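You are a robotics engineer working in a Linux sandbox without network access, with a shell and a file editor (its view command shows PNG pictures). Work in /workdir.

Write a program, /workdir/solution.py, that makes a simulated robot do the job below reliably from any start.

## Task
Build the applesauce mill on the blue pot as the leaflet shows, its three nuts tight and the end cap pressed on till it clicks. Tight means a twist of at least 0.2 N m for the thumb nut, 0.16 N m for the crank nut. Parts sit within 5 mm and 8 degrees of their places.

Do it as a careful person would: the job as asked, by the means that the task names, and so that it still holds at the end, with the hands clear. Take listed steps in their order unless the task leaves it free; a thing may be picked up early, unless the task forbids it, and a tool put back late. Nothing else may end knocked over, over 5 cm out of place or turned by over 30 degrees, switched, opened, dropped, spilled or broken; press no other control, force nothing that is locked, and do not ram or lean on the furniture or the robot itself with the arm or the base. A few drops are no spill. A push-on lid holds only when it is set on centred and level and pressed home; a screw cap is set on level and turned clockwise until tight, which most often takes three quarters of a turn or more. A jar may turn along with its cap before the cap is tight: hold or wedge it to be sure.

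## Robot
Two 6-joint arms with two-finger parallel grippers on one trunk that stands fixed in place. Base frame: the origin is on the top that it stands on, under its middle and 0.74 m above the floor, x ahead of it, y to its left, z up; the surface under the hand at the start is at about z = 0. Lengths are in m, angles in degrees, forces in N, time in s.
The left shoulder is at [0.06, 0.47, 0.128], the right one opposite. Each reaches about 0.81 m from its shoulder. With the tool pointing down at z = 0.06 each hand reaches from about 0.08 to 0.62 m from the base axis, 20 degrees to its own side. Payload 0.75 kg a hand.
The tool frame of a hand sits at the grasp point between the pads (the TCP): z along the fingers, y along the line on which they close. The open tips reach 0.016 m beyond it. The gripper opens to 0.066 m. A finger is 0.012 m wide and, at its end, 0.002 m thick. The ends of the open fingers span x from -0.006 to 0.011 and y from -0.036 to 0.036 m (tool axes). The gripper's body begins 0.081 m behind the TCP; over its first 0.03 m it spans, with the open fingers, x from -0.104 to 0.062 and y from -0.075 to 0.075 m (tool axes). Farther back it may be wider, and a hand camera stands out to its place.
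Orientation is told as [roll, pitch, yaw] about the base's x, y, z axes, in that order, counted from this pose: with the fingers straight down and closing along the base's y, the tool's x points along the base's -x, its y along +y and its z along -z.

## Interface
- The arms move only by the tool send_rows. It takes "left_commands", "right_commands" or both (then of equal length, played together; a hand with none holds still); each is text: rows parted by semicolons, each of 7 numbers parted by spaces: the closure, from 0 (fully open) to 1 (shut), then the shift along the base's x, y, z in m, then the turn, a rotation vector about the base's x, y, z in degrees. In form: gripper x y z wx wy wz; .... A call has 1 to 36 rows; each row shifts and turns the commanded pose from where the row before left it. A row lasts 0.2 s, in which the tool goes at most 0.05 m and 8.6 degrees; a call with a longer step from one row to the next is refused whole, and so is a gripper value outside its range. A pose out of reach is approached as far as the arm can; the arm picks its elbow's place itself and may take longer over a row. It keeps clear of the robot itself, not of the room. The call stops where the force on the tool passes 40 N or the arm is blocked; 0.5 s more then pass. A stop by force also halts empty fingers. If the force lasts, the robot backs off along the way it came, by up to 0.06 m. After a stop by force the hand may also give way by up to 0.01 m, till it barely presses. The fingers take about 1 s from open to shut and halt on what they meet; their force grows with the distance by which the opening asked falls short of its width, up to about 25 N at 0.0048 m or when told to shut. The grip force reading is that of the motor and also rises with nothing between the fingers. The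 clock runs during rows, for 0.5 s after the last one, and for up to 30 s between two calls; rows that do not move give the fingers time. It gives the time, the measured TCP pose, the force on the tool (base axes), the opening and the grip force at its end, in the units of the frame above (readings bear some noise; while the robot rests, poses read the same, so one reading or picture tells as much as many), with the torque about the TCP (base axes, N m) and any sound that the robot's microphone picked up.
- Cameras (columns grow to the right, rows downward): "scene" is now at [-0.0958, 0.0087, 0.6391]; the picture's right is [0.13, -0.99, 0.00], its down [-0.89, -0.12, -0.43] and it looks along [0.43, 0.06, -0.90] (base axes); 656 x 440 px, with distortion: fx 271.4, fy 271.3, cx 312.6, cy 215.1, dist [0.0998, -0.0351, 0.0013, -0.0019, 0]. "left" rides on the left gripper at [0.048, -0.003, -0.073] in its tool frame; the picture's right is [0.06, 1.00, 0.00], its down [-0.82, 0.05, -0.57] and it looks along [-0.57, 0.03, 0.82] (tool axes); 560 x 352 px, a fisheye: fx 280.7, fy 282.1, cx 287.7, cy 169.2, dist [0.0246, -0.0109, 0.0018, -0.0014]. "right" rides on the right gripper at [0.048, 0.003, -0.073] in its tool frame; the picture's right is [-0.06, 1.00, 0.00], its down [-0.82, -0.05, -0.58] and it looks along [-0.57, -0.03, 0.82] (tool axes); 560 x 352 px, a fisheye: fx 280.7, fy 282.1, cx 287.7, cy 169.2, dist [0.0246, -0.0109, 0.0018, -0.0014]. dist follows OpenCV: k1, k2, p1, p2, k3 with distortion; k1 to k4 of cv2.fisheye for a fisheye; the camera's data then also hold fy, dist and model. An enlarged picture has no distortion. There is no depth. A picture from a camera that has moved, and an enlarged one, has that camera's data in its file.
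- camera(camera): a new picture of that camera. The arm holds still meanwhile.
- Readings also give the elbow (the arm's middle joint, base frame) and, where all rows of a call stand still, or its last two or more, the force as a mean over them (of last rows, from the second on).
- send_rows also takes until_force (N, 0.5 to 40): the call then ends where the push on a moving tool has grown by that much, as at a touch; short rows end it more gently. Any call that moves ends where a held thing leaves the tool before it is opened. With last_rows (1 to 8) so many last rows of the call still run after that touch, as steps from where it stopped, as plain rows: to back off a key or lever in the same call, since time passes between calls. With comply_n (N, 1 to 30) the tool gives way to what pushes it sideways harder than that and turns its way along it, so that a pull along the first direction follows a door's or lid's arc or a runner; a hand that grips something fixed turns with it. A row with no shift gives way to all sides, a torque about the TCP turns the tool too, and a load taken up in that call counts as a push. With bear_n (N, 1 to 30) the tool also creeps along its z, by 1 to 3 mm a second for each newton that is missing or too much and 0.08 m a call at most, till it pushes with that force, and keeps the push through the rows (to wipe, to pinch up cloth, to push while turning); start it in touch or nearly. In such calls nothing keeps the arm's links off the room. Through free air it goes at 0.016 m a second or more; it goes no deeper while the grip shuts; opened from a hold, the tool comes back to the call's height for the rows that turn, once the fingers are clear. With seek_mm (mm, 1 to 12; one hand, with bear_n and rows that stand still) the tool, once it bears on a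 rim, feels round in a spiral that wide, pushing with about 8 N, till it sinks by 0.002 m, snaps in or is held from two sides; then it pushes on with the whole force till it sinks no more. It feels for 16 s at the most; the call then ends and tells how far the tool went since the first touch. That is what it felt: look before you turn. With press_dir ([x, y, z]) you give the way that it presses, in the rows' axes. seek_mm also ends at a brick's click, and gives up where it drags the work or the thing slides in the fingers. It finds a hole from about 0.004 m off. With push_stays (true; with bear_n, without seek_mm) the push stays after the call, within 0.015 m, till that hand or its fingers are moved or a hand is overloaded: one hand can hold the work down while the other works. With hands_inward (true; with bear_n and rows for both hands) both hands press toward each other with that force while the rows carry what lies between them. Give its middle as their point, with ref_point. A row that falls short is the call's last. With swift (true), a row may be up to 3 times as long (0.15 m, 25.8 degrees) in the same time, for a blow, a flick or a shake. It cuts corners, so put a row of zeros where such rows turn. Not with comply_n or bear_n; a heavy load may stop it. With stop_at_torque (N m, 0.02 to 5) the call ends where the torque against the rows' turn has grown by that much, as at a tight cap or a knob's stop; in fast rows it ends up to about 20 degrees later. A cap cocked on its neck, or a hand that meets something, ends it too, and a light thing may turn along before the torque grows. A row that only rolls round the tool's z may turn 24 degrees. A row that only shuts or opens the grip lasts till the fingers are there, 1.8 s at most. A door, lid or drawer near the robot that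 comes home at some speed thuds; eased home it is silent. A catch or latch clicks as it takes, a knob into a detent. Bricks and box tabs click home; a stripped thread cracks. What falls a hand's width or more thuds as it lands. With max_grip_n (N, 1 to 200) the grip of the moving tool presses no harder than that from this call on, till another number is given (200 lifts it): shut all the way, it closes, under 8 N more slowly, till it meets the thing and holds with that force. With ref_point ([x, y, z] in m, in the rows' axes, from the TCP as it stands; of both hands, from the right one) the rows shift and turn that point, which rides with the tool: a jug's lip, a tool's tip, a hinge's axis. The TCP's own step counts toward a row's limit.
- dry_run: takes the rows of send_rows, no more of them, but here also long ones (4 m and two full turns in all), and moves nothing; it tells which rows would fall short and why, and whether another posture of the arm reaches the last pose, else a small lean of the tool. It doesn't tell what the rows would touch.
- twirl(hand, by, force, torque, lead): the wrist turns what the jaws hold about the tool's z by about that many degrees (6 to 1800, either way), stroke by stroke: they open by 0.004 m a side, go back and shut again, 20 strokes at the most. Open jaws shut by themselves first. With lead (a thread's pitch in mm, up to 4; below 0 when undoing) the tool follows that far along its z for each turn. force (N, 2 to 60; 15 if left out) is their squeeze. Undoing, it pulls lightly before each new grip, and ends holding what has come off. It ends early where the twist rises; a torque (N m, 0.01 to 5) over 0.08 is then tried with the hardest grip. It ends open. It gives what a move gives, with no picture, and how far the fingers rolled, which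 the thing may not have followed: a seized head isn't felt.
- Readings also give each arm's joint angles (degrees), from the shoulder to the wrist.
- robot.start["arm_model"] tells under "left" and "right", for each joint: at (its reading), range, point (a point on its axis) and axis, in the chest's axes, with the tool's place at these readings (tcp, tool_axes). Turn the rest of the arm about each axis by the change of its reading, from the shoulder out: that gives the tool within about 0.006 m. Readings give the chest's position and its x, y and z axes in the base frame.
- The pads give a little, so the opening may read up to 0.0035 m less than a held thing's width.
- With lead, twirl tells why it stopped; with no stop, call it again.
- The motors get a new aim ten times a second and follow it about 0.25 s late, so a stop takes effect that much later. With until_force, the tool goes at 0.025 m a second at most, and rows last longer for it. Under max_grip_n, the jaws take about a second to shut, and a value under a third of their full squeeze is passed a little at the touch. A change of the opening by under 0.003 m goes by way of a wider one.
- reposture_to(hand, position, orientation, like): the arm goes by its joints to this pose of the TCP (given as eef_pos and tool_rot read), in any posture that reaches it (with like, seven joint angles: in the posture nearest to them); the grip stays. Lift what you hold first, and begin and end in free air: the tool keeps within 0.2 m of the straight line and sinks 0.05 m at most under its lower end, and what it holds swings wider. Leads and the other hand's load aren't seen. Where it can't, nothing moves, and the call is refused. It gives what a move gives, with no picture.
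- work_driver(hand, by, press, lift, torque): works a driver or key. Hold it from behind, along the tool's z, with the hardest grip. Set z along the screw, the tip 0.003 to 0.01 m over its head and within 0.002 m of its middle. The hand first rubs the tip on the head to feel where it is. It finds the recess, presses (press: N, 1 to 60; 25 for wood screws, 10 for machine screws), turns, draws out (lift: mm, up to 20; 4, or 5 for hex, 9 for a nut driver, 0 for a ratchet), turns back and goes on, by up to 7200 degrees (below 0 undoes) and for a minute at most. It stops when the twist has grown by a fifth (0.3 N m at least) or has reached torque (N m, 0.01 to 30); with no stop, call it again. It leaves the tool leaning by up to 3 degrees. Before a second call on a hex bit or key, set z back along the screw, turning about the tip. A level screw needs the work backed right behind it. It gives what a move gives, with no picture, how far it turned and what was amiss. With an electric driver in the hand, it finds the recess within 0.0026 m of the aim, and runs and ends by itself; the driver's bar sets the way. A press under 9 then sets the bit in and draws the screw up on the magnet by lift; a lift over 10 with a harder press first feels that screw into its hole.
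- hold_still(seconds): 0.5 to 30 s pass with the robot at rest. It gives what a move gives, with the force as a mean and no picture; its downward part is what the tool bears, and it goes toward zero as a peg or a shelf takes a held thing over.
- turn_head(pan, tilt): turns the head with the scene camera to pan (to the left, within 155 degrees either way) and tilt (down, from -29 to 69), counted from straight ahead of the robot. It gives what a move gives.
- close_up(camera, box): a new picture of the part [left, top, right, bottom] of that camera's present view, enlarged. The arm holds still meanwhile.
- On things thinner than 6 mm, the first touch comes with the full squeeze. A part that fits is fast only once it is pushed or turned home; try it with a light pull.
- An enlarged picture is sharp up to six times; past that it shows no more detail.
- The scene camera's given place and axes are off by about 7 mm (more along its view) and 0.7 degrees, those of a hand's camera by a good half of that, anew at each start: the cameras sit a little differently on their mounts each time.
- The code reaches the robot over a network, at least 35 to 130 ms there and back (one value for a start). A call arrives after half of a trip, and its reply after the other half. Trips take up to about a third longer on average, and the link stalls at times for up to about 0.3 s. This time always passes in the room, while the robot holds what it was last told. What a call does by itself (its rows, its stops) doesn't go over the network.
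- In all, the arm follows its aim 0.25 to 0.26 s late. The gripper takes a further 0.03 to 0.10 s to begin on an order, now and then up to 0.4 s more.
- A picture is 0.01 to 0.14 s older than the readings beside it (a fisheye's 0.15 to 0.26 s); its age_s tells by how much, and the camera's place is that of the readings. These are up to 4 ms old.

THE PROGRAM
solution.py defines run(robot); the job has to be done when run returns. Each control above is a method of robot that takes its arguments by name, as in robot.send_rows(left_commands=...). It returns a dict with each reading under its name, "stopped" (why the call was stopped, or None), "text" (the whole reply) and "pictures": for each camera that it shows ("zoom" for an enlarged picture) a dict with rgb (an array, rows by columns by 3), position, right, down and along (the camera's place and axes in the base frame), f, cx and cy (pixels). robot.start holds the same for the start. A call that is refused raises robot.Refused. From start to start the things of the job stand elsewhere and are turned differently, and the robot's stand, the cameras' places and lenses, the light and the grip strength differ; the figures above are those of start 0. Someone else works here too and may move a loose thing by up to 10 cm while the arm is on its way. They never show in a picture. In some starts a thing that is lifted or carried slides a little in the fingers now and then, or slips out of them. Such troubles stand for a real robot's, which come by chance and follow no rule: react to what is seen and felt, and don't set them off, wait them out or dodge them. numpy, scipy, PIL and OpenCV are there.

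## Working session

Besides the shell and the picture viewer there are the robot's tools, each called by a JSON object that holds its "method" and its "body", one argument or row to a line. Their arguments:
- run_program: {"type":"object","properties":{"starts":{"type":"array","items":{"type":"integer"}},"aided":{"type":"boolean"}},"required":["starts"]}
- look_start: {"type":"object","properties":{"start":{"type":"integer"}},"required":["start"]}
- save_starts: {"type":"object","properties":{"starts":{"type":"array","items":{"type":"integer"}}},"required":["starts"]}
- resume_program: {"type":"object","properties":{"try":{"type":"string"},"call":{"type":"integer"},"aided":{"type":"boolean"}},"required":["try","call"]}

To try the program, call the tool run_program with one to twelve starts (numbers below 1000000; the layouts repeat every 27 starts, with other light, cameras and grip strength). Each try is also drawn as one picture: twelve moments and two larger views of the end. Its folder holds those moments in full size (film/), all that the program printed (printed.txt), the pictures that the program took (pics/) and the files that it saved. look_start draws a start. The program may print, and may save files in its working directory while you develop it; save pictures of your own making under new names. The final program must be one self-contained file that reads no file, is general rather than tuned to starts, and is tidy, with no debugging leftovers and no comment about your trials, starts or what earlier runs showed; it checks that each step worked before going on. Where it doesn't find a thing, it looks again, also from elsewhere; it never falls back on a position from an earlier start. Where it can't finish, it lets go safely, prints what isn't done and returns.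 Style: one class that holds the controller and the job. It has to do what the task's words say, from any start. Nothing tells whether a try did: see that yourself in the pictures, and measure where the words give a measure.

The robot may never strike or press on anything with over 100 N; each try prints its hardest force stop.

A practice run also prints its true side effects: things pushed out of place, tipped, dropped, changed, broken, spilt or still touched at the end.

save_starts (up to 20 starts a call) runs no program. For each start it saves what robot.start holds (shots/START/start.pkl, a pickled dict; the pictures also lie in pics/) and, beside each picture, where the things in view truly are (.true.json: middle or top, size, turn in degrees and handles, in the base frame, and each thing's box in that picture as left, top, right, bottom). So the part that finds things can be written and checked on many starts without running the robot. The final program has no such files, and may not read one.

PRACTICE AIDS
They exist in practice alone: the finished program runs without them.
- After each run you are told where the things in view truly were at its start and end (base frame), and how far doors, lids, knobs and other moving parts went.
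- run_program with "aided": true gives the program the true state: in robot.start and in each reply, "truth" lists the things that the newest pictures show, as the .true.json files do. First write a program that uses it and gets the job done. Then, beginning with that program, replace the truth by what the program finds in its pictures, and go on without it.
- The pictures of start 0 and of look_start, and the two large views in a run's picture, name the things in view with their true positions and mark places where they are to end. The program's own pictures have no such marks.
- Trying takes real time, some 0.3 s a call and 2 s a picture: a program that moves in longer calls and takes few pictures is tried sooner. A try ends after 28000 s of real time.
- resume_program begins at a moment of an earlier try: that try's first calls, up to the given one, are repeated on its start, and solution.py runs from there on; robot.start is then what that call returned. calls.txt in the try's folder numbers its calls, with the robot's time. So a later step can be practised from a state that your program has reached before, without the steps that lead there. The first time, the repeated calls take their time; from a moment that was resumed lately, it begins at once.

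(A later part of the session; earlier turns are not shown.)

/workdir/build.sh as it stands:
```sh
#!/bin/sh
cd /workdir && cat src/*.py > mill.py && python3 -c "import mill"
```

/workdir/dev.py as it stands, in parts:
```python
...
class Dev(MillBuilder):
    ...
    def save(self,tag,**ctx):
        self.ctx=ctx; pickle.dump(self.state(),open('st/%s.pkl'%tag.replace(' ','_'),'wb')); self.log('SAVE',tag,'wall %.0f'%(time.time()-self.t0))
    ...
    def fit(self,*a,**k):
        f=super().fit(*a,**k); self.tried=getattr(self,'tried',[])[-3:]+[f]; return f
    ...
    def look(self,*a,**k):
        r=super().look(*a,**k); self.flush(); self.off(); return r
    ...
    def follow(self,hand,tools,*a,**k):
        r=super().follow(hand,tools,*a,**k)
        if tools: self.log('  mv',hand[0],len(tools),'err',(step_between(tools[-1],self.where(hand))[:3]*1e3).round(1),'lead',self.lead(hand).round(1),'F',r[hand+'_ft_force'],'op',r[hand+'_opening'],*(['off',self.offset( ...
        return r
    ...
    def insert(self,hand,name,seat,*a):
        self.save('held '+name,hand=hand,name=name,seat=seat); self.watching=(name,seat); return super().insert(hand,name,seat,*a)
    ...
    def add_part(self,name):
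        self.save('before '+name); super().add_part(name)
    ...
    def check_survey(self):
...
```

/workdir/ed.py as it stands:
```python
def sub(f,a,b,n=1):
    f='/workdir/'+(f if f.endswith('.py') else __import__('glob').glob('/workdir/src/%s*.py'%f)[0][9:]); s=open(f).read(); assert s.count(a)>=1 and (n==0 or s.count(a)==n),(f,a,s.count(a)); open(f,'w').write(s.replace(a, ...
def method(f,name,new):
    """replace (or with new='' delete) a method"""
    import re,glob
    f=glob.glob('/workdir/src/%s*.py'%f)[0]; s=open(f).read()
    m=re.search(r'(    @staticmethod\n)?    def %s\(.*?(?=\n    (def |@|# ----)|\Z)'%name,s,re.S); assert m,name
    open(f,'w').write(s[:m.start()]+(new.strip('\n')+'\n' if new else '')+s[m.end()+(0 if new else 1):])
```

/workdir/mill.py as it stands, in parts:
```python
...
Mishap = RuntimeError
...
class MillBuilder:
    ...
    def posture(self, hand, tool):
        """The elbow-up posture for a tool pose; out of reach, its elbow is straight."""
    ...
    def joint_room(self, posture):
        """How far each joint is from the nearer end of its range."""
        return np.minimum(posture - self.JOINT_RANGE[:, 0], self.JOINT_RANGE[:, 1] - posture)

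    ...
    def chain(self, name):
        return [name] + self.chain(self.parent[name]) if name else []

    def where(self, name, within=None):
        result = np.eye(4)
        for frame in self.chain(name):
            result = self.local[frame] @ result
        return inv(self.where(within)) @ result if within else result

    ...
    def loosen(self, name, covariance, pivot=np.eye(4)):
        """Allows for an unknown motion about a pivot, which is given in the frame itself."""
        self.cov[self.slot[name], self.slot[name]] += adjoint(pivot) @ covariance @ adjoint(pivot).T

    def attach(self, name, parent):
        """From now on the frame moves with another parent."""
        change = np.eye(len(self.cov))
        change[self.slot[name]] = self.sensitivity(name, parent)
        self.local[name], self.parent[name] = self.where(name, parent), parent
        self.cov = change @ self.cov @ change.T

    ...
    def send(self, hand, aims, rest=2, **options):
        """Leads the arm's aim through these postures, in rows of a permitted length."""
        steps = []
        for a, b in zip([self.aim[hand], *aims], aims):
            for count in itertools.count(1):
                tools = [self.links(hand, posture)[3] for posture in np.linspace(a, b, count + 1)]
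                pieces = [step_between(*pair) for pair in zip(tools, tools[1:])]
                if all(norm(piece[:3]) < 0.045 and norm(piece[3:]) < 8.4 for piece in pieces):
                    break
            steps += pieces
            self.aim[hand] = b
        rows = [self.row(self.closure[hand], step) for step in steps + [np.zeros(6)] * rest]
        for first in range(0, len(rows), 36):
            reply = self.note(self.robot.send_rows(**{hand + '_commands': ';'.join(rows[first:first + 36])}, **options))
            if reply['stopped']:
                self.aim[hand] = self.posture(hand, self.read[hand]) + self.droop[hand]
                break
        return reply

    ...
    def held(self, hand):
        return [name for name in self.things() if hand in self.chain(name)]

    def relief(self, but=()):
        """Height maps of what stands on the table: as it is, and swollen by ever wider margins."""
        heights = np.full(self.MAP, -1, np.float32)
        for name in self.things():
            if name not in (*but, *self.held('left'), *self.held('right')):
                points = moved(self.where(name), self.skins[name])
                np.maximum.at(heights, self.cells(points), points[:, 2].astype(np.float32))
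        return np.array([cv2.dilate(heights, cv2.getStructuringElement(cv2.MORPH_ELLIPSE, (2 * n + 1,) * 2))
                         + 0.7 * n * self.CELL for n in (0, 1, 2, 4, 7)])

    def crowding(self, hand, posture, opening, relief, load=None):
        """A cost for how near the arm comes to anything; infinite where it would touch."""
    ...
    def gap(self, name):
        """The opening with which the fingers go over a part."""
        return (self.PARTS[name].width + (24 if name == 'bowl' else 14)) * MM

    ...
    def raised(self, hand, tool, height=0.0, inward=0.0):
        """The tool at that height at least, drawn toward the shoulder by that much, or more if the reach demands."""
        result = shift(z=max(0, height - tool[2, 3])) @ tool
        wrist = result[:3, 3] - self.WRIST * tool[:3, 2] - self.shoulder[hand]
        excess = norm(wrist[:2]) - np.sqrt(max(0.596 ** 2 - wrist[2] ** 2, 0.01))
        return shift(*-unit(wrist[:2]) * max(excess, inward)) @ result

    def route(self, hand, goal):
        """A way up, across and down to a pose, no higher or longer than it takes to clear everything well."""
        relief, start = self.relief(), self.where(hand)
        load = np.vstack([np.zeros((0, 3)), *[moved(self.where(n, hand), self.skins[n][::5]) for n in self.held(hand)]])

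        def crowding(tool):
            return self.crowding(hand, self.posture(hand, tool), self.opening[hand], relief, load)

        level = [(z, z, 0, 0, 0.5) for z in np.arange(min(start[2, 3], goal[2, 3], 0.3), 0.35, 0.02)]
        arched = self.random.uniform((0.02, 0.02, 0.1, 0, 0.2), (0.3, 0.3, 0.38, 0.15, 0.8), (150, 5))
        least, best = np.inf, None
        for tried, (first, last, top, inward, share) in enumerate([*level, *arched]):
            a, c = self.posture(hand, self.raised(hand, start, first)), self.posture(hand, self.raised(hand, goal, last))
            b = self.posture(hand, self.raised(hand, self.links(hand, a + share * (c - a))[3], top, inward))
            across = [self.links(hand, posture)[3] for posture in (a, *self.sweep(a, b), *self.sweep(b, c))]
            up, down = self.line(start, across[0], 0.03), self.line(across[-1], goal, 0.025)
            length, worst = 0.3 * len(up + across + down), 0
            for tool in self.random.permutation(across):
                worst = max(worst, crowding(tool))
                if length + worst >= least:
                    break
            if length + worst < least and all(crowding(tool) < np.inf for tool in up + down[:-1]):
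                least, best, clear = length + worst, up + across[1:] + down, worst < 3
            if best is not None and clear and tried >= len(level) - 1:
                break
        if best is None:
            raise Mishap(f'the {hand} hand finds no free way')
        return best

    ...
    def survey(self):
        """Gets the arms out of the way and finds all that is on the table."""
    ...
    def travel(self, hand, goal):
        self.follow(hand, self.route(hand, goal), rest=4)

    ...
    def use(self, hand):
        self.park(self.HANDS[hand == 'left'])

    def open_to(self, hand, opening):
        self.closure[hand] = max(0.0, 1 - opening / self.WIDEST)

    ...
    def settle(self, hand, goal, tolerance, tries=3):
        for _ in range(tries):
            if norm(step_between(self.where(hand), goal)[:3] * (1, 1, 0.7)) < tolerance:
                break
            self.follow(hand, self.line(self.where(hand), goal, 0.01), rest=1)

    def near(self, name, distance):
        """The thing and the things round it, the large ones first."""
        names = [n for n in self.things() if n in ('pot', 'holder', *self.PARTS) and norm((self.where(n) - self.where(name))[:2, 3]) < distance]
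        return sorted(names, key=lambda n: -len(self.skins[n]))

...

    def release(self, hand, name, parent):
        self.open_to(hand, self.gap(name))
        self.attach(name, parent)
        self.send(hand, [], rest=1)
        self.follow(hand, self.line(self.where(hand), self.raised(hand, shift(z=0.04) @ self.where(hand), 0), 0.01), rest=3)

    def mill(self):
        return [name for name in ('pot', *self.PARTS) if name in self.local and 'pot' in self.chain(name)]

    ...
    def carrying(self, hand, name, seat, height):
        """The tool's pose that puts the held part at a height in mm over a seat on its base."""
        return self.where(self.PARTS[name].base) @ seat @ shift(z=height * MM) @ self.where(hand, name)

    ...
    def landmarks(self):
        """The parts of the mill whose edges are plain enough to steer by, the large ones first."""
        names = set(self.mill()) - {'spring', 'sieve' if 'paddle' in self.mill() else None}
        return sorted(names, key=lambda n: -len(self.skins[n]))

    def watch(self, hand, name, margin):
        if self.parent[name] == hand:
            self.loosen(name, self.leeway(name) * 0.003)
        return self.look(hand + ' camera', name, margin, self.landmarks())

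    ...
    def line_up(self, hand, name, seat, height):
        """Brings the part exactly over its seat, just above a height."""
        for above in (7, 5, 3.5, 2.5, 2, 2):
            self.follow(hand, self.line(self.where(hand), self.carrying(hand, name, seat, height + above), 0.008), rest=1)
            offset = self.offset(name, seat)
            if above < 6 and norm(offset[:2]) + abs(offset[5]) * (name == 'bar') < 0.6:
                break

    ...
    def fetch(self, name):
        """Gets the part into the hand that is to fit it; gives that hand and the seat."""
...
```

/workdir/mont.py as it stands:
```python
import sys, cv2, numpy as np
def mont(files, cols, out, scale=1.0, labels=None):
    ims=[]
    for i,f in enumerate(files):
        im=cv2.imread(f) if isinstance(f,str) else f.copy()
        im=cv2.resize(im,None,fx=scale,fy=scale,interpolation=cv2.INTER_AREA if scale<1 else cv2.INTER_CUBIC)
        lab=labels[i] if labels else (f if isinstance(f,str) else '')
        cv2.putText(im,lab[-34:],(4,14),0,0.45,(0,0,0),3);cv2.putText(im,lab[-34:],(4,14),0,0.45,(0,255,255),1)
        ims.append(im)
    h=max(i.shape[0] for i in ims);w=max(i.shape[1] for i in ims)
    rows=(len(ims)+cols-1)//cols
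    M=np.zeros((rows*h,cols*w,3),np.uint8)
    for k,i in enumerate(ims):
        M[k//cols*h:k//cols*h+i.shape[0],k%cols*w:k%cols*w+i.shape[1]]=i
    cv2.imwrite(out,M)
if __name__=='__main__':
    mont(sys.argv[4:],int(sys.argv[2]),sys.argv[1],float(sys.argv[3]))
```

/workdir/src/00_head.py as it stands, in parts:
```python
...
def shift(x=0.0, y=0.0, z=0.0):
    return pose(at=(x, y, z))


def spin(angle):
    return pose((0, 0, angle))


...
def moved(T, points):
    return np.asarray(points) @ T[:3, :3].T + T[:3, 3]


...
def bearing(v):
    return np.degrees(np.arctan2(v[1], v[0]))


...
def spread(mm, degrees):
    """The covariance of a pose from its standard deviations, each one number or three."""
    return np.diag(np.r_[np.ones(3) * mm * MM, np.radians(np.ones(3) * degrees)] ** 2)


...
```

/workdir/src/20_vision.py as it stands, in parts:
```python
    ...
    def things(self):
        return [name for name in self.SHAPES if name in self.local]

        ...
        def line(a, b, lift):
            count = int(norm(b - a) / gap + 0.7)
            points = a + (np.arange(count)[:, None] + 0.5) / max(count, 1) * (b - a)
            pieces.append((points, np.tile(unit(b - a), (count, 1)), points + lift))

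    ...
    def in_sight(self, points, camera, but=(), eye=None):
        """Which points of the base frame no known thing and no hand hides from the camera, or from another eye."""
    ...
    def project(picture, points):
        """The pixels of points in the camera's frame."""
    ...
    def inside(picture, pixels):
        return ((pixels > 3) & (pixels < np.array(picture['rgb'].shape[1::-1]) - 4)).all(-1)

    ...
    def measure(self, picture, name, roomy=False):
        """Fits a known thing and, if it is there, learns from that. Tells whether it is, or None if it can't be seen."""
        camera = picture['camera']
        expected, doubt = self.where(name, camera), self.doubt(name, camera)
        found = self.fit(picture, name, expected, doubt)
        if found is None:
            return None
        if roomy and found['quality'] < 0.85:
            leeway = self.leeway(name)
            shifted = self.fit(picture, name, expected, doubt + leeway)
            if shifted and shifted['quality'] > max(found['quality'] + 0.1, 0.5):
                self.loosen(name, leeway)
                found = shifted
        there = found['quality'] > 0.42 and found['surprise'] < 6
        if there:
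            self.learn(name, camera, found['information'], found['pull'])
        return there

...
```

View /workdir/start0/pics/000_scene.png

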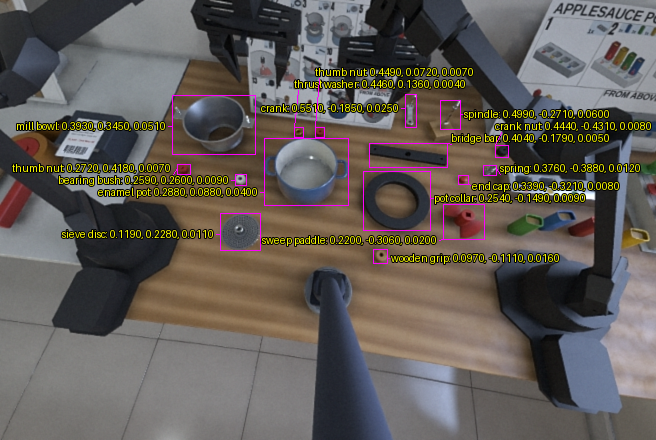

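```bash
cd /workdir && cat > /tmp/e.py <<'EOF'
from ed import *
sub('20',"""        if roomy and found['quality'] < 0.85:
            leeway = self.leeway(name)
            shifted = self.fit(picture, name, expected, doubt + leeway)
            if shifted and shifted['quality'] > max(found['quality'] + 0.1, 0.5):""",
"""        if roomy and (found['quality'] < 0.85 or found['surprise'] > 4):
            leeway = self.leeway(name)
            shifted = self.fit(picture, name, expected, doubt + leeway)
            if shifted and shifted['quality'] > max(found['quality'] + (0.1 if found['surprise'] < 4 else -0.01), 0.5):""")
method('40','strain','''
    def strain(self, hand, tool, opening, rise, relief, load=None):
        """A cost for working at a pose and rising from it; infinite where that can't be done."""
        postures = np.array([self.posture(hand, shift(z=z) @ tool) for z in (0, rise)])
        room = self.joint_room(postures - np.degrees(self.errors[hand + ' arm'][:6])).min(0)
        if room.min() < 0:
            return np.inf
        return (np.exp(-room / 6).sum() * 6 + abs(postures[0, [3, 5]]) @ (0.03, 0.02)
                + self.crowding(hand, postures[0], opening, relief, load))
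''')
sub('40',"""    def relief(self, but=()):""",'''    def load(self, hand):
        """Points on what a hand holds, in its frame."""
        return np.vstack([np.zeros((0, 3)), *[moved(self.where(n, hand), self.skins[n][::5]) for n in self.held(hand)]])

    def relief(self, but=()):''')
sub('40',"""        relief, start = self.relief(), self.where(hand)
        load = np.vstack([np.zeros((0, 3)), *[moved(self.where(n, hand), self.skins[n][::5]) for n in self.held(hand)]])
""","""        relief, start, load = self.relief(), self.where(hand), self.load(hand)
""")
method('60','pick','''
    def drawn_up(self, hand, tool, height):
        """The tool drawn up by a height, within the plane between its fingers."""
        way = (0, 0, 1) - tool[2, 1] * tool[:3, 1]
        return self.raised(hand, shift(*way * height / way[2]) @ tool)

    def headroom(self, name, grasp):
        """How far the open fingers have to rise from a grasp to be clear of the part."""
        top = {'bowl': 0.08, 'crank': 0.01}.get(name, self.skins[name][:, 2].max())
        return top + 0.012 - moved(grasp, self.PAD)[2]

    def pick(self, hand, name, grasp):
        camera, clear = hand + ' camera', self.headroom(name, grasp)

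        def over(height):
            return self.drawn_up(hand, self.where(name) @ grasp, height)

        self.use(hand)
        self.open_to(hand, self.WIDEST)
        self.travel(hand, self.raised(hand, over(clear + 0.01) @ shift(z=-0.05)))
        if not self.look(camera, name, 0.04, self.near(name, 0.12))[name]:
            raise Mishap(f'the {name} is not where it was')
        self.open_to(hand, self.gap(name))
        self.follow(hand, self.line(self.where(hand), over(clear + 0.003), 0.015), rest=3)
        if not self.look(camera, name)[name]:
            raise Mishap(f'the {name} is not where it was')
        self.settle(hand, over(clear - 0.003), 0.003, 2)
        self.settle(hand, over(0.002), 0.001, 1)
        self.settle(hand, over(0), 0.001)
        self.closure[hand] = 1.0
        self.send(hand, [])
        self.attach(name, hand)
        self.loosen(name, spread((0.7, 1.5, 0.7), (2, 2, 2 if self.PARTS[name].period else 0)), grasp @ shift(*self.PAD))
        self.follow(hand, self.line(self.where(hand), shift(z=0.028) @ self.where(hand), 0.007), rest=3)
        if not self.look(camera, name)[name]:
            raise Mishap(f'the {name} is not in the fingers')
''')
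method('60','release','''
    def release(self, hand, name, parent):
        rise = self.headroom(name, self.where(hand, name)) + 0.02
        self.open_to(hand, self.gap(name))
        self.attach(name, parent)
        self.send(hand, [], rest=1)
        self.follow(hand, self.line(self.where(hand), self.drawn_up(hand, self.where(hand), rise), 0.01), rest=3)
''')
method('60','sight','''
    def view_share(self, hand, tool, points):
        """The share of these points that the hand's camera would see from a pose, past the fingers and their load."""
        camera, points = hand + ' camera', moved(self.where(hand) @ inv(tool), points)
        pixels = self.project(self.lens[camera], moved(inv(self.where(camera)), points))
        others = [name for name in (*self.HANDS, *self.things()) if hand not in self.chain(name)]
        return (self.inside(self.lens[camera], pixels) & self.in_sight(points, camera, others)).mean()

    def vantage(self, hand, name, seat, height, thrift):
        """The pose near the one over the seat in which the part hides least of what it is to go on."""
        part, relief, load = self.PARTS[name], self.relief(), self.load(hand)
        points = self.skins[part.base]
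        points = points[(points[:, 2] > points[:, 2].max() - 0.012) & (norm((points - seat[:3, 3])[:, :2], axis=1) < 0.1)]
        points = moved(self.where(part.base), self.random.choice(points, 150)) + self.random.normal(0, 0.002, (150, 3))
        over, views = self.carrying(hand, name, seat, height), []
        for distance, a in [(0, 0), *itertools.product((0.012, 0.022, 0.04, 0.06), range(0, 360, 45))]:
            tool = self.raised(hand, shift(*spin(a + bearing(over[:, 1]))[:2, 0] * distance) @ over)
            views.append((self.view_share(hand, tool, points) - thrift * distance
                          - 0.004 * self.strain(hand, tool, self.opening[hand], 0, relief, load), tool))
        return max(views, key=lambda view: view[0])[1]

    def sight(self, hand, name, seat):
        """Holds the part near its place and looks at both."""
        entry = self.PARTS[name].entry
        self.travel(hand, self.vantage(hand, name, seat, entry + 30, 4))
        self.watch(hand, name, 0.08)
        self.follow(hand, self.line(self.where(hand), self.vantage(hand, name, seat, entry + 16, 12), 0.01))
        self.look('scene camera', name, 0.04, self.landmarks())
        self.watch(hand, name, 0.045)
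''')
sub('60',"for above in (7, 5, 3.5, 2.5, 2, 2):","for above in (10, 7, 5, 3.5, 2.5, 2, 2):")
sub('30',"""                self.aim[hand] = self.posture(hand, self.read[hand]) + self.droop[hand]
                break
""","""                self.aim[hand] = self.posture(hand, self.read[hand])
                raise Mishap(f"the {hand} arm was stopped: {reply['stopped']}")
""")
EOF
python3 /tmp/e.py && ./build.sh && cat > solution.py <<'EOF'
import sys; sys.path.insert(0,'/workdir')
from dev import *
def run(robot):
    m=Dev(robot); m.survey(); m.check_survey()
    for n in list(m.PARTS)[:8]: m.add_part(n)
    n='first thumb nut'; m.save('before '+n)
    hand,seat=m.fetch(n); m.watching=(n,seat); m.sight(hand,n,seat); m.save('sighted',hand=hand,name=n,seat=seat)
EOF
cp /tmp/e.py /tmp/e_last.py
```

```text
(no output)
```

{"method": "run_program", "body": {
  "starts": [117,118,119,120],
  "aided": true
}}

```text
start 117: the program crashed; ended at 355 s after 277 calls; force stops 0; side effects: none; picture: runs/018_start117/film.png
truly, at the start (base frame, m): enamel pot middle [0.283, 0.05, 0.04], turned 178.0 degrees; pot collar middle [0.247, -0.144, 0.009], turned 3.0 degrees; mill bowl middle [0.488, 0.428, 0.051], turned 100.0 degrees; sieve disc middle [0.397, 0.207, 0.011], turned 11.0 degrees; spindle middle [0.407, -0.309, 0.06], turned -90.0 degrees; sweep paddle middle [0.251, -0.314, 0.02], turned 14.0 degrees; spring middle [0.444, -0.016, 0.012], turned -40.0 degrees; thrust washer middle [0.304, 0.207, 0.004], turned -99.0 degrees; bridge bar middle [0.432, -0.149, 0.005], turned -91.0 degrees; bearing bush middle [0.19, 0.234, 0.009], turned 158.0 degrees; crank middle [0.537, -0.311, 0.025], turned -152.0 degrees; wooden grip middle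 [0.381, -0.133, 0.016], turned 167.0 degrees; thumb nut middle [0.333, 0.459, 0.007], turned 37.0 degrees; thumb nut middle [0.335, 0.394, 0.007], turned -101.0 degrees; crank nut middle [0.446, 0.034, 0.008], turned -7.0 degrees; end cap middle [0.494, 0.038, 0.008], turned 161.0 degrees
truly, at the end (base frame, m): enamel pot middle [0.283, 0.05, 0.04], turned 178.0 degrees; pot collar middle [0.284, 0.051, 0.083], turned 30.0 degrees; mill bowl middle [0.284, 0.05, 0.125], turned 28.0 degrees; sieve disc middle [0.284, 0.052, 0.089], turned -5.0 degrees; spindle middle [0.285, 0.051, 0.139], turned -49.0 degrees; sweep paddle middle [0.285, 0.051, 0.102], turned 41.0 degrees; spring middle [0.444, -0.016, 0.012], turned -40.0 degrees; thrust washer middle [0.304, 0.207, 0.004], turned -99.0 degrees; bridge bar middle [0.432, -0.149, 0.005], turned -91.0 degrees; bearing bush middle [0.19, 0.234, 0.009], turned 158.0 degrees; crank middle [0.537, -0.311, 0.025], turned -152.0 degrees; wooden grip middle [0.381, -0.133, 0.016], turned 167.0 degrees; thumb nut middle [0.333, 0.459, 0.007], turned 37.0 degrees; thumb nut middle [0.335, 0.394, 0.007], turned -101.0 degrees; crank nut middle [0.446, 0.034, 0.008], turned -7.0 degrees; end cap middle [0.494, 0.038, 0.008], turned 161.0 degrees
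Traceback (most recent call last):
  File "solution.py", line 5, in run
    for n in list(m.PARTS)[:8]: m.add_part(n)
                                ~~~~~~~~~~^^^
  File "/workdir/dev.py", line 91, in add_part
    self.save('before '+name); super().add_part(name)
                               ~~~~~~~~~~~~~~~~^^^^^^
  File "/workdir/mill.py", line 1292, in add_part
    hand, seat = self.fetch(name)
                 ~~~~~~~~~~^^^^^^
  File "/workdir/mill.py", line 1276, in fetch
    self.pick(hand, name, grasp)
    ~~~~~~~~~^^^^^^^^^^^^^^^^^^^
  File "/workdir/dev.py", line 84, in pick
    self.log('PICK',name,hand,'tilt %.0f'%(180-lean(grasp))); super().pick(hand,name,grasp)
                                                              ~~~~~~~~~~~~^^^^^^^^^^^^^^^^^
  File "/workdir/mill.py", line 1114, in pick
    raise Mishap(f'the {name} is not where it was')
RuntimeError: the spring is not where it was

start 118: the program crashed; ended at 312 s after 227 calls; force stops 0; side effects: none; picture: runs/018_start118/film.png
truly, at the start (base frame, m): enamel pot middle [0.344, 0.093, 0.04], turned 2.0 degrees; pot collar middle [0.151, -0.105, 0.009], turned -88.0 degrees; mill bowl middle [0.387, 0.317, 0.051], turned 96.0 degrees; sieve disc middle [0.122, 0.092, 0.011], turned -71.0 degrees; spindle middle [0.552, -0.27, 0.06], turned -117.0 degrees; sweep paddle middle [0.24, -0.329, 0.02], turned 18.0 degrees; spring middle [0.286, -0.188, 0.012], turned 54.0 degrees; thrust washer middle [0.237, 0.328, 0.004], turned -10.0 degrees; bridge bar middle [0.428, -0.194, 0.005], turned 176.0 degrees; bearing bush middle [0.132, 0.365, 0.009], turned -179.0 degrees; crank middle [0.315, -0.068, 0.025], turned 126.0 degrees; wooden grip middle [0.443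, -0.392, 0.016], turned -86.0 degrees; thumb nut middle [0.033, 0.25, 0.007], turned 111.0 degrees; thumb nut middle [0.265, 0.231, 0.007], turned 119.0 degrees; crank nut middle [0.417, -0.31, 0.008], turned -1.0 degrees; end cap middle [0.024, -0.242, 0.008], turned 7.0 degrees
truly, at the end (base frame, m): enamel pot middle [0.344, 0.093, 0.04], turned 2.0 degrees; pot collar middle [0.344, 0.093, 0.083], turned -85.0 degrees; mill bowl middle [0.344, 0.093, 0.125], turned 35.0 degrees; sieve disc middle [0.342, 0.092, 0.089], turned -35.0 degrees; spindle middle [0.34, 0.093, 0.139], turned -70.0 degrees; sweep paddle middle [0.341, 0.093, 0.102], turned 108.0 degrees; spring middle [0.286, -0.188, 0.012], turned 54.0 degrees; thrust washer middle [0.237, 0.328, 0.004], turned -10.0 degrees; bridge bar middle [0.428, -0.194, 0.005], turned 176.0 degrees; bearing bush middle [0.132, 0.365, 0.009], turned -179.0 degrees; crank middle [0.315, -0.068, 0.025], turned 126.0 degrees; wooden grip middle [0.443, -0.392, 0.016], turned -86.0 degrees; thumb nut middle [0.033, 0.25, 0.007], turned 111.0 degrees; thumb nut middle [0.265, 0.231, 0.007], turned 119.0 degrees; crank nut middle [0.417, -0.31, 0.008], turned -1.0 degrees; end cap middle [0.024, -0.242, 0.008], turned 7.0 degrees
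Traceback (most recent call last):
  File "solution.py", line 5, in run
    for n in list(m.PARTS)[:8]: m.add_part(n)
                                ~~~~~~~~~~^^^
  File "/workdir/dev.py", line 91, in add_part
    self.save('before '+name); super().add_part(name)
                               ~~~~~~~~~~~~~~~~^^^^^^
  File "/workdir/mill.py", line 1292, in add_part
    hand, seat = self.fetch(name)
                 ~~~~~~~~~~^^^^^^
  File "/workdir/mill.py", line 1287, in fetch
    self.pick(hand, name, grasp)
    ~~~~~~~~~^^^^^^^^^^^^^^^^^^^
  File "/workdir/dev.py", line 84, in pick
    self.log('PICK',name,hand,'tilt %.0f'%(180-lean(grasp))); super().pick(hand,name,grasp)
                                                              ~~~~~~~~~~~~^^^^^^^^^^^^^^^^^
  File "/workdir/mill.py", line 1114, in pick
    raise Mishap(f'the {name} is not where it was')
RuntimeError: the spring is not where it was

start 119: the program crashed; ended at 335 s after 256 calls; force stops 0; side effects: none; picture: runs/018_start119/film.png
truly, at the start (base frame, m): enamel pot middle [0.364, 0.126, 0.04], turned -89.0 degrees; pot collar middle [0.27, -0.112, 0.009], turned -91.0 degrees; mill bowl middle [0.428, 0.424, 0.051], turned -82.0 degrees; sieve disc middle [0.2, 0.371, 0.011], turned -161.0 degrees; spindle middle [0.538, -0.277, 0.06], turned -95.0 degrees; sweep paddle middle [0.159, -0.267, 0.02], turned -1.0 degrees; spring middle [0.2, -0.341, 0.012], turned 49.0 degrees; thrust washer middle [0.206, 0.126, 0.004], turned -3.0 degrees; bridge bar middle [0.443, -0.12, 0.005], turned -89.0 degrees; bearing bush middle [0.218, 0.532, 0.009], turned 138.0 degrees; crank middle [0.504, -0.015, 0.025], turned 67.0 degrees; wooden grip middle [0.563,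 -0.117, 0.016], turned 100.0 degrees; thumb nut middle [0.233, 0.196, 0.007], turned -116.0 degrees; thumb nut middle [0.428, 0.265, 0.007], turned 1.0 degrees; crank nut middle [0.508, 0.118, 0.008], turned -147.0 degrees; end cap middle [0.397, -0.256, 0.008], turned -53.0 degrees
truly, at the end (base frame, m): enamel pot middle [0.364, 0.126, 0.04], turned -89.0 degrees; pot collar middle [0.363, 0.127, 0.083], turned -112.0 degrees; mill bowl middle [0.363, 0.129, 0.125], turned -140.0 degrees; sieve disc middle [0.362, 0.131, 0.089], turned -177.0 degrees; spindle middle [0.363, 0.131, 0.139], turned 27.0 degrees; sweep paddle middle [0.363, 0.131, 0.102], turned 26.0 degrees; spring middle [0.2, -0.341, 0.012], turned 49.0 degrees; thrust washer middle [0.206, 0.126, 0.004], turned -3.0 degrees; bridge bar middle [0.443, -0.12, 0.005], turned -89.0 degrees; bearing bush middle [0.218, 0.532, 0.009], turned 138.0 degrees; crank middle [0.504, -0.015, 0.025], turned 67.0 degrees; wooden grip middle [0.563, -0.117, 0.016], turned 100.0 degrees; thumb nut middle [0.233, 0.196, 0.007], turned -116.0 degrees; thumb nut middle [0.428, 0.265, 0.007], turned 1.0 degrees; end cap middle [0.397, -0.256, 0.008], turned -53.0 degrees; green pop mould middle [0.263, -0.38, 0.032], turned -100.0 degrees
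Traceback (most recent call last):
  File "solution.py", line 5, in run
    for n in list(m.PARTS)[:8]: m.add_part(n)
                                ~~~~~~~~~~^^^
  File "/workdir/dev.py", line 91, in add_part
    self.save('before '+name); super().add_part(name)
                               ~~~~~~~~~~~~~~~~^^^^^^
  File "/workdir/mill.py", line 1292, in add_part
    hand, seat = self.fetch(name)
                 ~~~~~~~~~~^^^^^^
  File "/workdir/mill.py", line 1287, in fetch
    self.pick(hand, name, grasp)
    ~~~~~~~~~^^^^^^^^^^^^^^^^^^^
  File "/workdir/dev.py", line 84, in pick
    self.log('PICK',name,hand,'tilt %.0f'%(180-lean(grasp))); super().pick(hand,name,grasp)
                                                              ~~~~~~~~~~~~^^^^^^^^^^^^^^^^^
  File "/workdir/mill.py", line 1114, in pick
    raise Mishap(f'the {name} is not where it was')
RuntimeError: the spring is not where it was

start 120: the program crashed; ended at 305 s after 223 calls; force stops 0; side effects: none; picture: runs/018_start120/film.png
truly, at the start (base frame, m): enamel pot middle [0.274, 0.068, 0.04], turned -87.0 degrees; pot collar middle [0.267, -0.151, 0.009], turned -93.0 degrees; mill bowl middle [0.385, 0.31, 0.051], turned -90.0 degrees; sieve disc middle [0.051, 0.179, 0.011], turned 171.0 degrees; spindle middle [0.413, -0.354, 0.06], turned -88.0 degrees; sweep paddle middle [0.259, -0.333, 0.02], turned -81.0 degrees; spring middle [0.352, -0.299, 0.012], turned 101.0 degrees; thrust washer middle [0.385, 0.456, 0.004], turned -117.0 degrees; bridge bar middle [0.442, -0.191, 0.005], turned -101.0 degrees; bearing bush middle [0.151, 0.088, 0.009], turned 7.0 degrees; crank middle [0.553, -0.354, 0.025], turned 156.0 degrees; wooden grip middle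 [0.173, -0.293, 0.016], turned 63.0 degrees; thumb nut middle [0.094, 0.339, 0.007], turned 141.0 degrees; thumb nut middle [0.153, 0.325, 0.007], turned -150.0 degrees; crank nut middle [0.408, 0.109, 0.008], turned 74.0 degrees; end cap middle [0.119, 0.007, 0.008], turned 143.0 degrees
truly, at the end (base frame, m): enamel pot middle [0.274, 0.067, 0.04], turned -87.0 degrees; pot collar middle [0.273, 0.068, 0.083], turned -44.0 degrees; mill bowl middle [0.272, 0.069, 0.125], turned -152.0 degrees; sieve disc middle [0.271, 0.068, 0.089], turned -161.0 degrees; spindle middle [0.271, 0.068, 0.139], turned -33.0 degrees; sweep paddle middle [0.271, 0.069, 0.102], turned -35.0 degrees; spring middle [0.352, -0.299, 0.012], turned 101.0 degrees; thrust washer middle [0.385, 0.456, 0.004], turned -117.0 degrees; bridge bar middle [0.442, -0.191, 0.005], turned -101.0 degrees; bearing bush middle [0.151, 0.088, 0.009], turned 7.0 degrees; crank middle [0.553, -0.354, 0.025], turned 156.0 degrees; wooden grip middle [0.173, -0.293, 0.016], turned 63.0 degrees; thumb nut middle [0.094, 0.339, 0.007], turned 141.0 degrees; thumb nut middle [0.153, 0.325, 0.007], turned -150.0 degrees; crank nut middle [0.408, 0.109, 0.008], turned 74.0 degrees; end cap middle [0.119, 0.007, 0.008], turned 143.0 degrees
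Traceback (most recent call last):
  File "solution.py", line 5, in run
    for n in list(m.PARTS)[:8]: m.add_part(n)
                                ~~~~~~~~~~^^^
  File "/workdir/dev.py", line 91, in add_part
    self.save('before '+name); super().add_part(name)
                               ~~~~~~~~~~~~~~~~^^^^^^
  File "/workdir/mill.py", line 1292, in add_part
    hand, seat = self.fetch(name)
                 ~~~~~~~~~~^^^^^^
  File "/workdir/mill.py", line 1287, in fetch
    self.pick(hand, name, grasp)
    ~~~~~~~~~^^^^^^^^^^^^^^^^^^^
  File "/workdir/dev.py", line 84, in pick
    self.log('PICK',name,hand,'tilt %.0f'%(180-lean(grasp))); super().pick(hand,name,grasp)
                                                              ~~~~~~~~~~~~^^^^^^^^^^^^^^^^^
  File "/workdir/mill.py", line 1114, in pick
    raise Mishap(f'the {name} is not where it was')
RuntimeError: the spring is not where it was
```

```bash
cd /workdir; for s in 117 118 119 120; do grep -E "SURVEY|LINE|SAVE before" runs/018_start$s/log.txt | cut -c1-90 | tr '\n' ';' | sed 's/SAVE before//g'; echo; tail -3 runs/018_start$s/log.txt | cut -c1-200; done; python3 - <<'EOF'
import glob
from mont import mont
fs=[f for s in (117,118,119,120) for f in sorted(glob.glob('runs/018_start%d/ov/*.jpg'%s))[-2:]]
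mont(fs,4,'v/a.jpg',0.75,['']*8)
EOF
```

```text
31 9 SURVEY ['pot 3mm 36deg'] [array([0.55, 0.08]), array([ 0.56, -0.61])] wall 45;31 9  collar wall 45;49 48 LINE collar 6;61 60 LINE collar 2.2;69 68 LINE collar 2.4;77 77 LINE collar 2.3;85 85 LINE collar 2.9;92 92 LINE collar 3.7;105 105 LINE collar 3.4;120 126  bowl wall 171;137 148 LINE bowl 18;149 161 LINE bowl 3.4;162 178  sieve wall 228;178 200 LINE sieve 10;192 219  spindle wall 283;207 240 LINE spindle 16;220 259  paddle wall 339;254 318 LINE paddle 111;273 346  spring wall 432;
275 353  PIC 275 left  crank nut q0.56 s1.8 n110; spring q0.45 s1.5 n239
276 355   mv l 4 err [-1.  -2.6 13.6] lead [ 0.2  0.7 -0.2  0.1 -0.1  0.1] F [-8.5, 9.3, 0.8] op 0.032
277 355  PIC 277 left  spring! q0.40 s0.4 n484
31 12 SURVEY [] [array([0.48, 0.07]), array([ 0.49, -0.62])] wall 51;31 12  collar wall 51;49 51 LINE collar 6;61 67  bowl wall 95;78 89 LINE bowl 18;95 110  sieve wall 142;113 138 LINE sieve 10;125 155  spindle wall 190;142 180 LINE spindle 16;154 198  paddle wall 238;189 258 LINE paddle 111;203 274 LINE paddle 73.5;223 301  spring wall 358;
225 310  PIC 225 right spring q0.55 s1.1 n274
226 312   mv r 4 err [-5.2 -3.7 -1.5] lead [-0.2  0.7 -0.4  0.1 -0.1  0.1] F [0.4, 1.2, 4.2] op 0.0319
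227 312  PIC 227 right spring! q0.41 s1.7 n560
31 9 SURVEY ['pot 12mm 55deg'] [array([0.55, 0.16]), array([ 0.55, -0.55])] wall 44;31 9  collar wall 44;47 47 LINE collar 6;59 63  bowl wall 87;77 85 LINE bowl 18;90 103  sieve wall 130;109 128 LINE sieve 10;120 140 LINE sieve 5.5;127 148 LINE sieve 9.8;143 168  spindle wall 214;160 197 LINE spindle 16;175 220  paddle wall 274;211 283 LINE paddle 111;227 303 LINE paddle 22.2;242 323  spring wall 404;
254 332  PIC 254 right spring q0.54 s1.5 n211
255 334   mv r 5 err [-1.2  0.1  4.6] lead [-0.   0.7  0.   0.1 -0.1 -0.1] F [-0.2, -0.3, 5.2] op 0.0321
256 334  PIC 256 right spring! q0.38 s0.6 n497
31 12 SURVEY [] [array([ 0.49, -0.6 ]), array([0.5, 0.1])] wall 48;31 12  collar wall 48;48 48 LINE collar 6;59 63  bowl wall 91;74 84 LINE bowl 18;90 106  sieve wall 136;106 131 LINE sieve 10;118 149  spindle wall 183;136 173 LINE spindle 16;149 192  paddle wall 232;182 250 LINE paddle 111;208 279 LINE paddle 7.0;219 295  spring wall 369;
221 303  PIC 221 right holder q0.59 s1.6 n68; spring q0.51 s1.5 n252
222 305   mv r 4 err [-4.7 -3.1 -3.4] lead [-0.1  0.7 -0.4 -0.  -0.1  0.1] F [0.1, 1.3, 4.7] op 0.032
223 305  PIC 223 right spring! q0.39 s1.0 n565
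```

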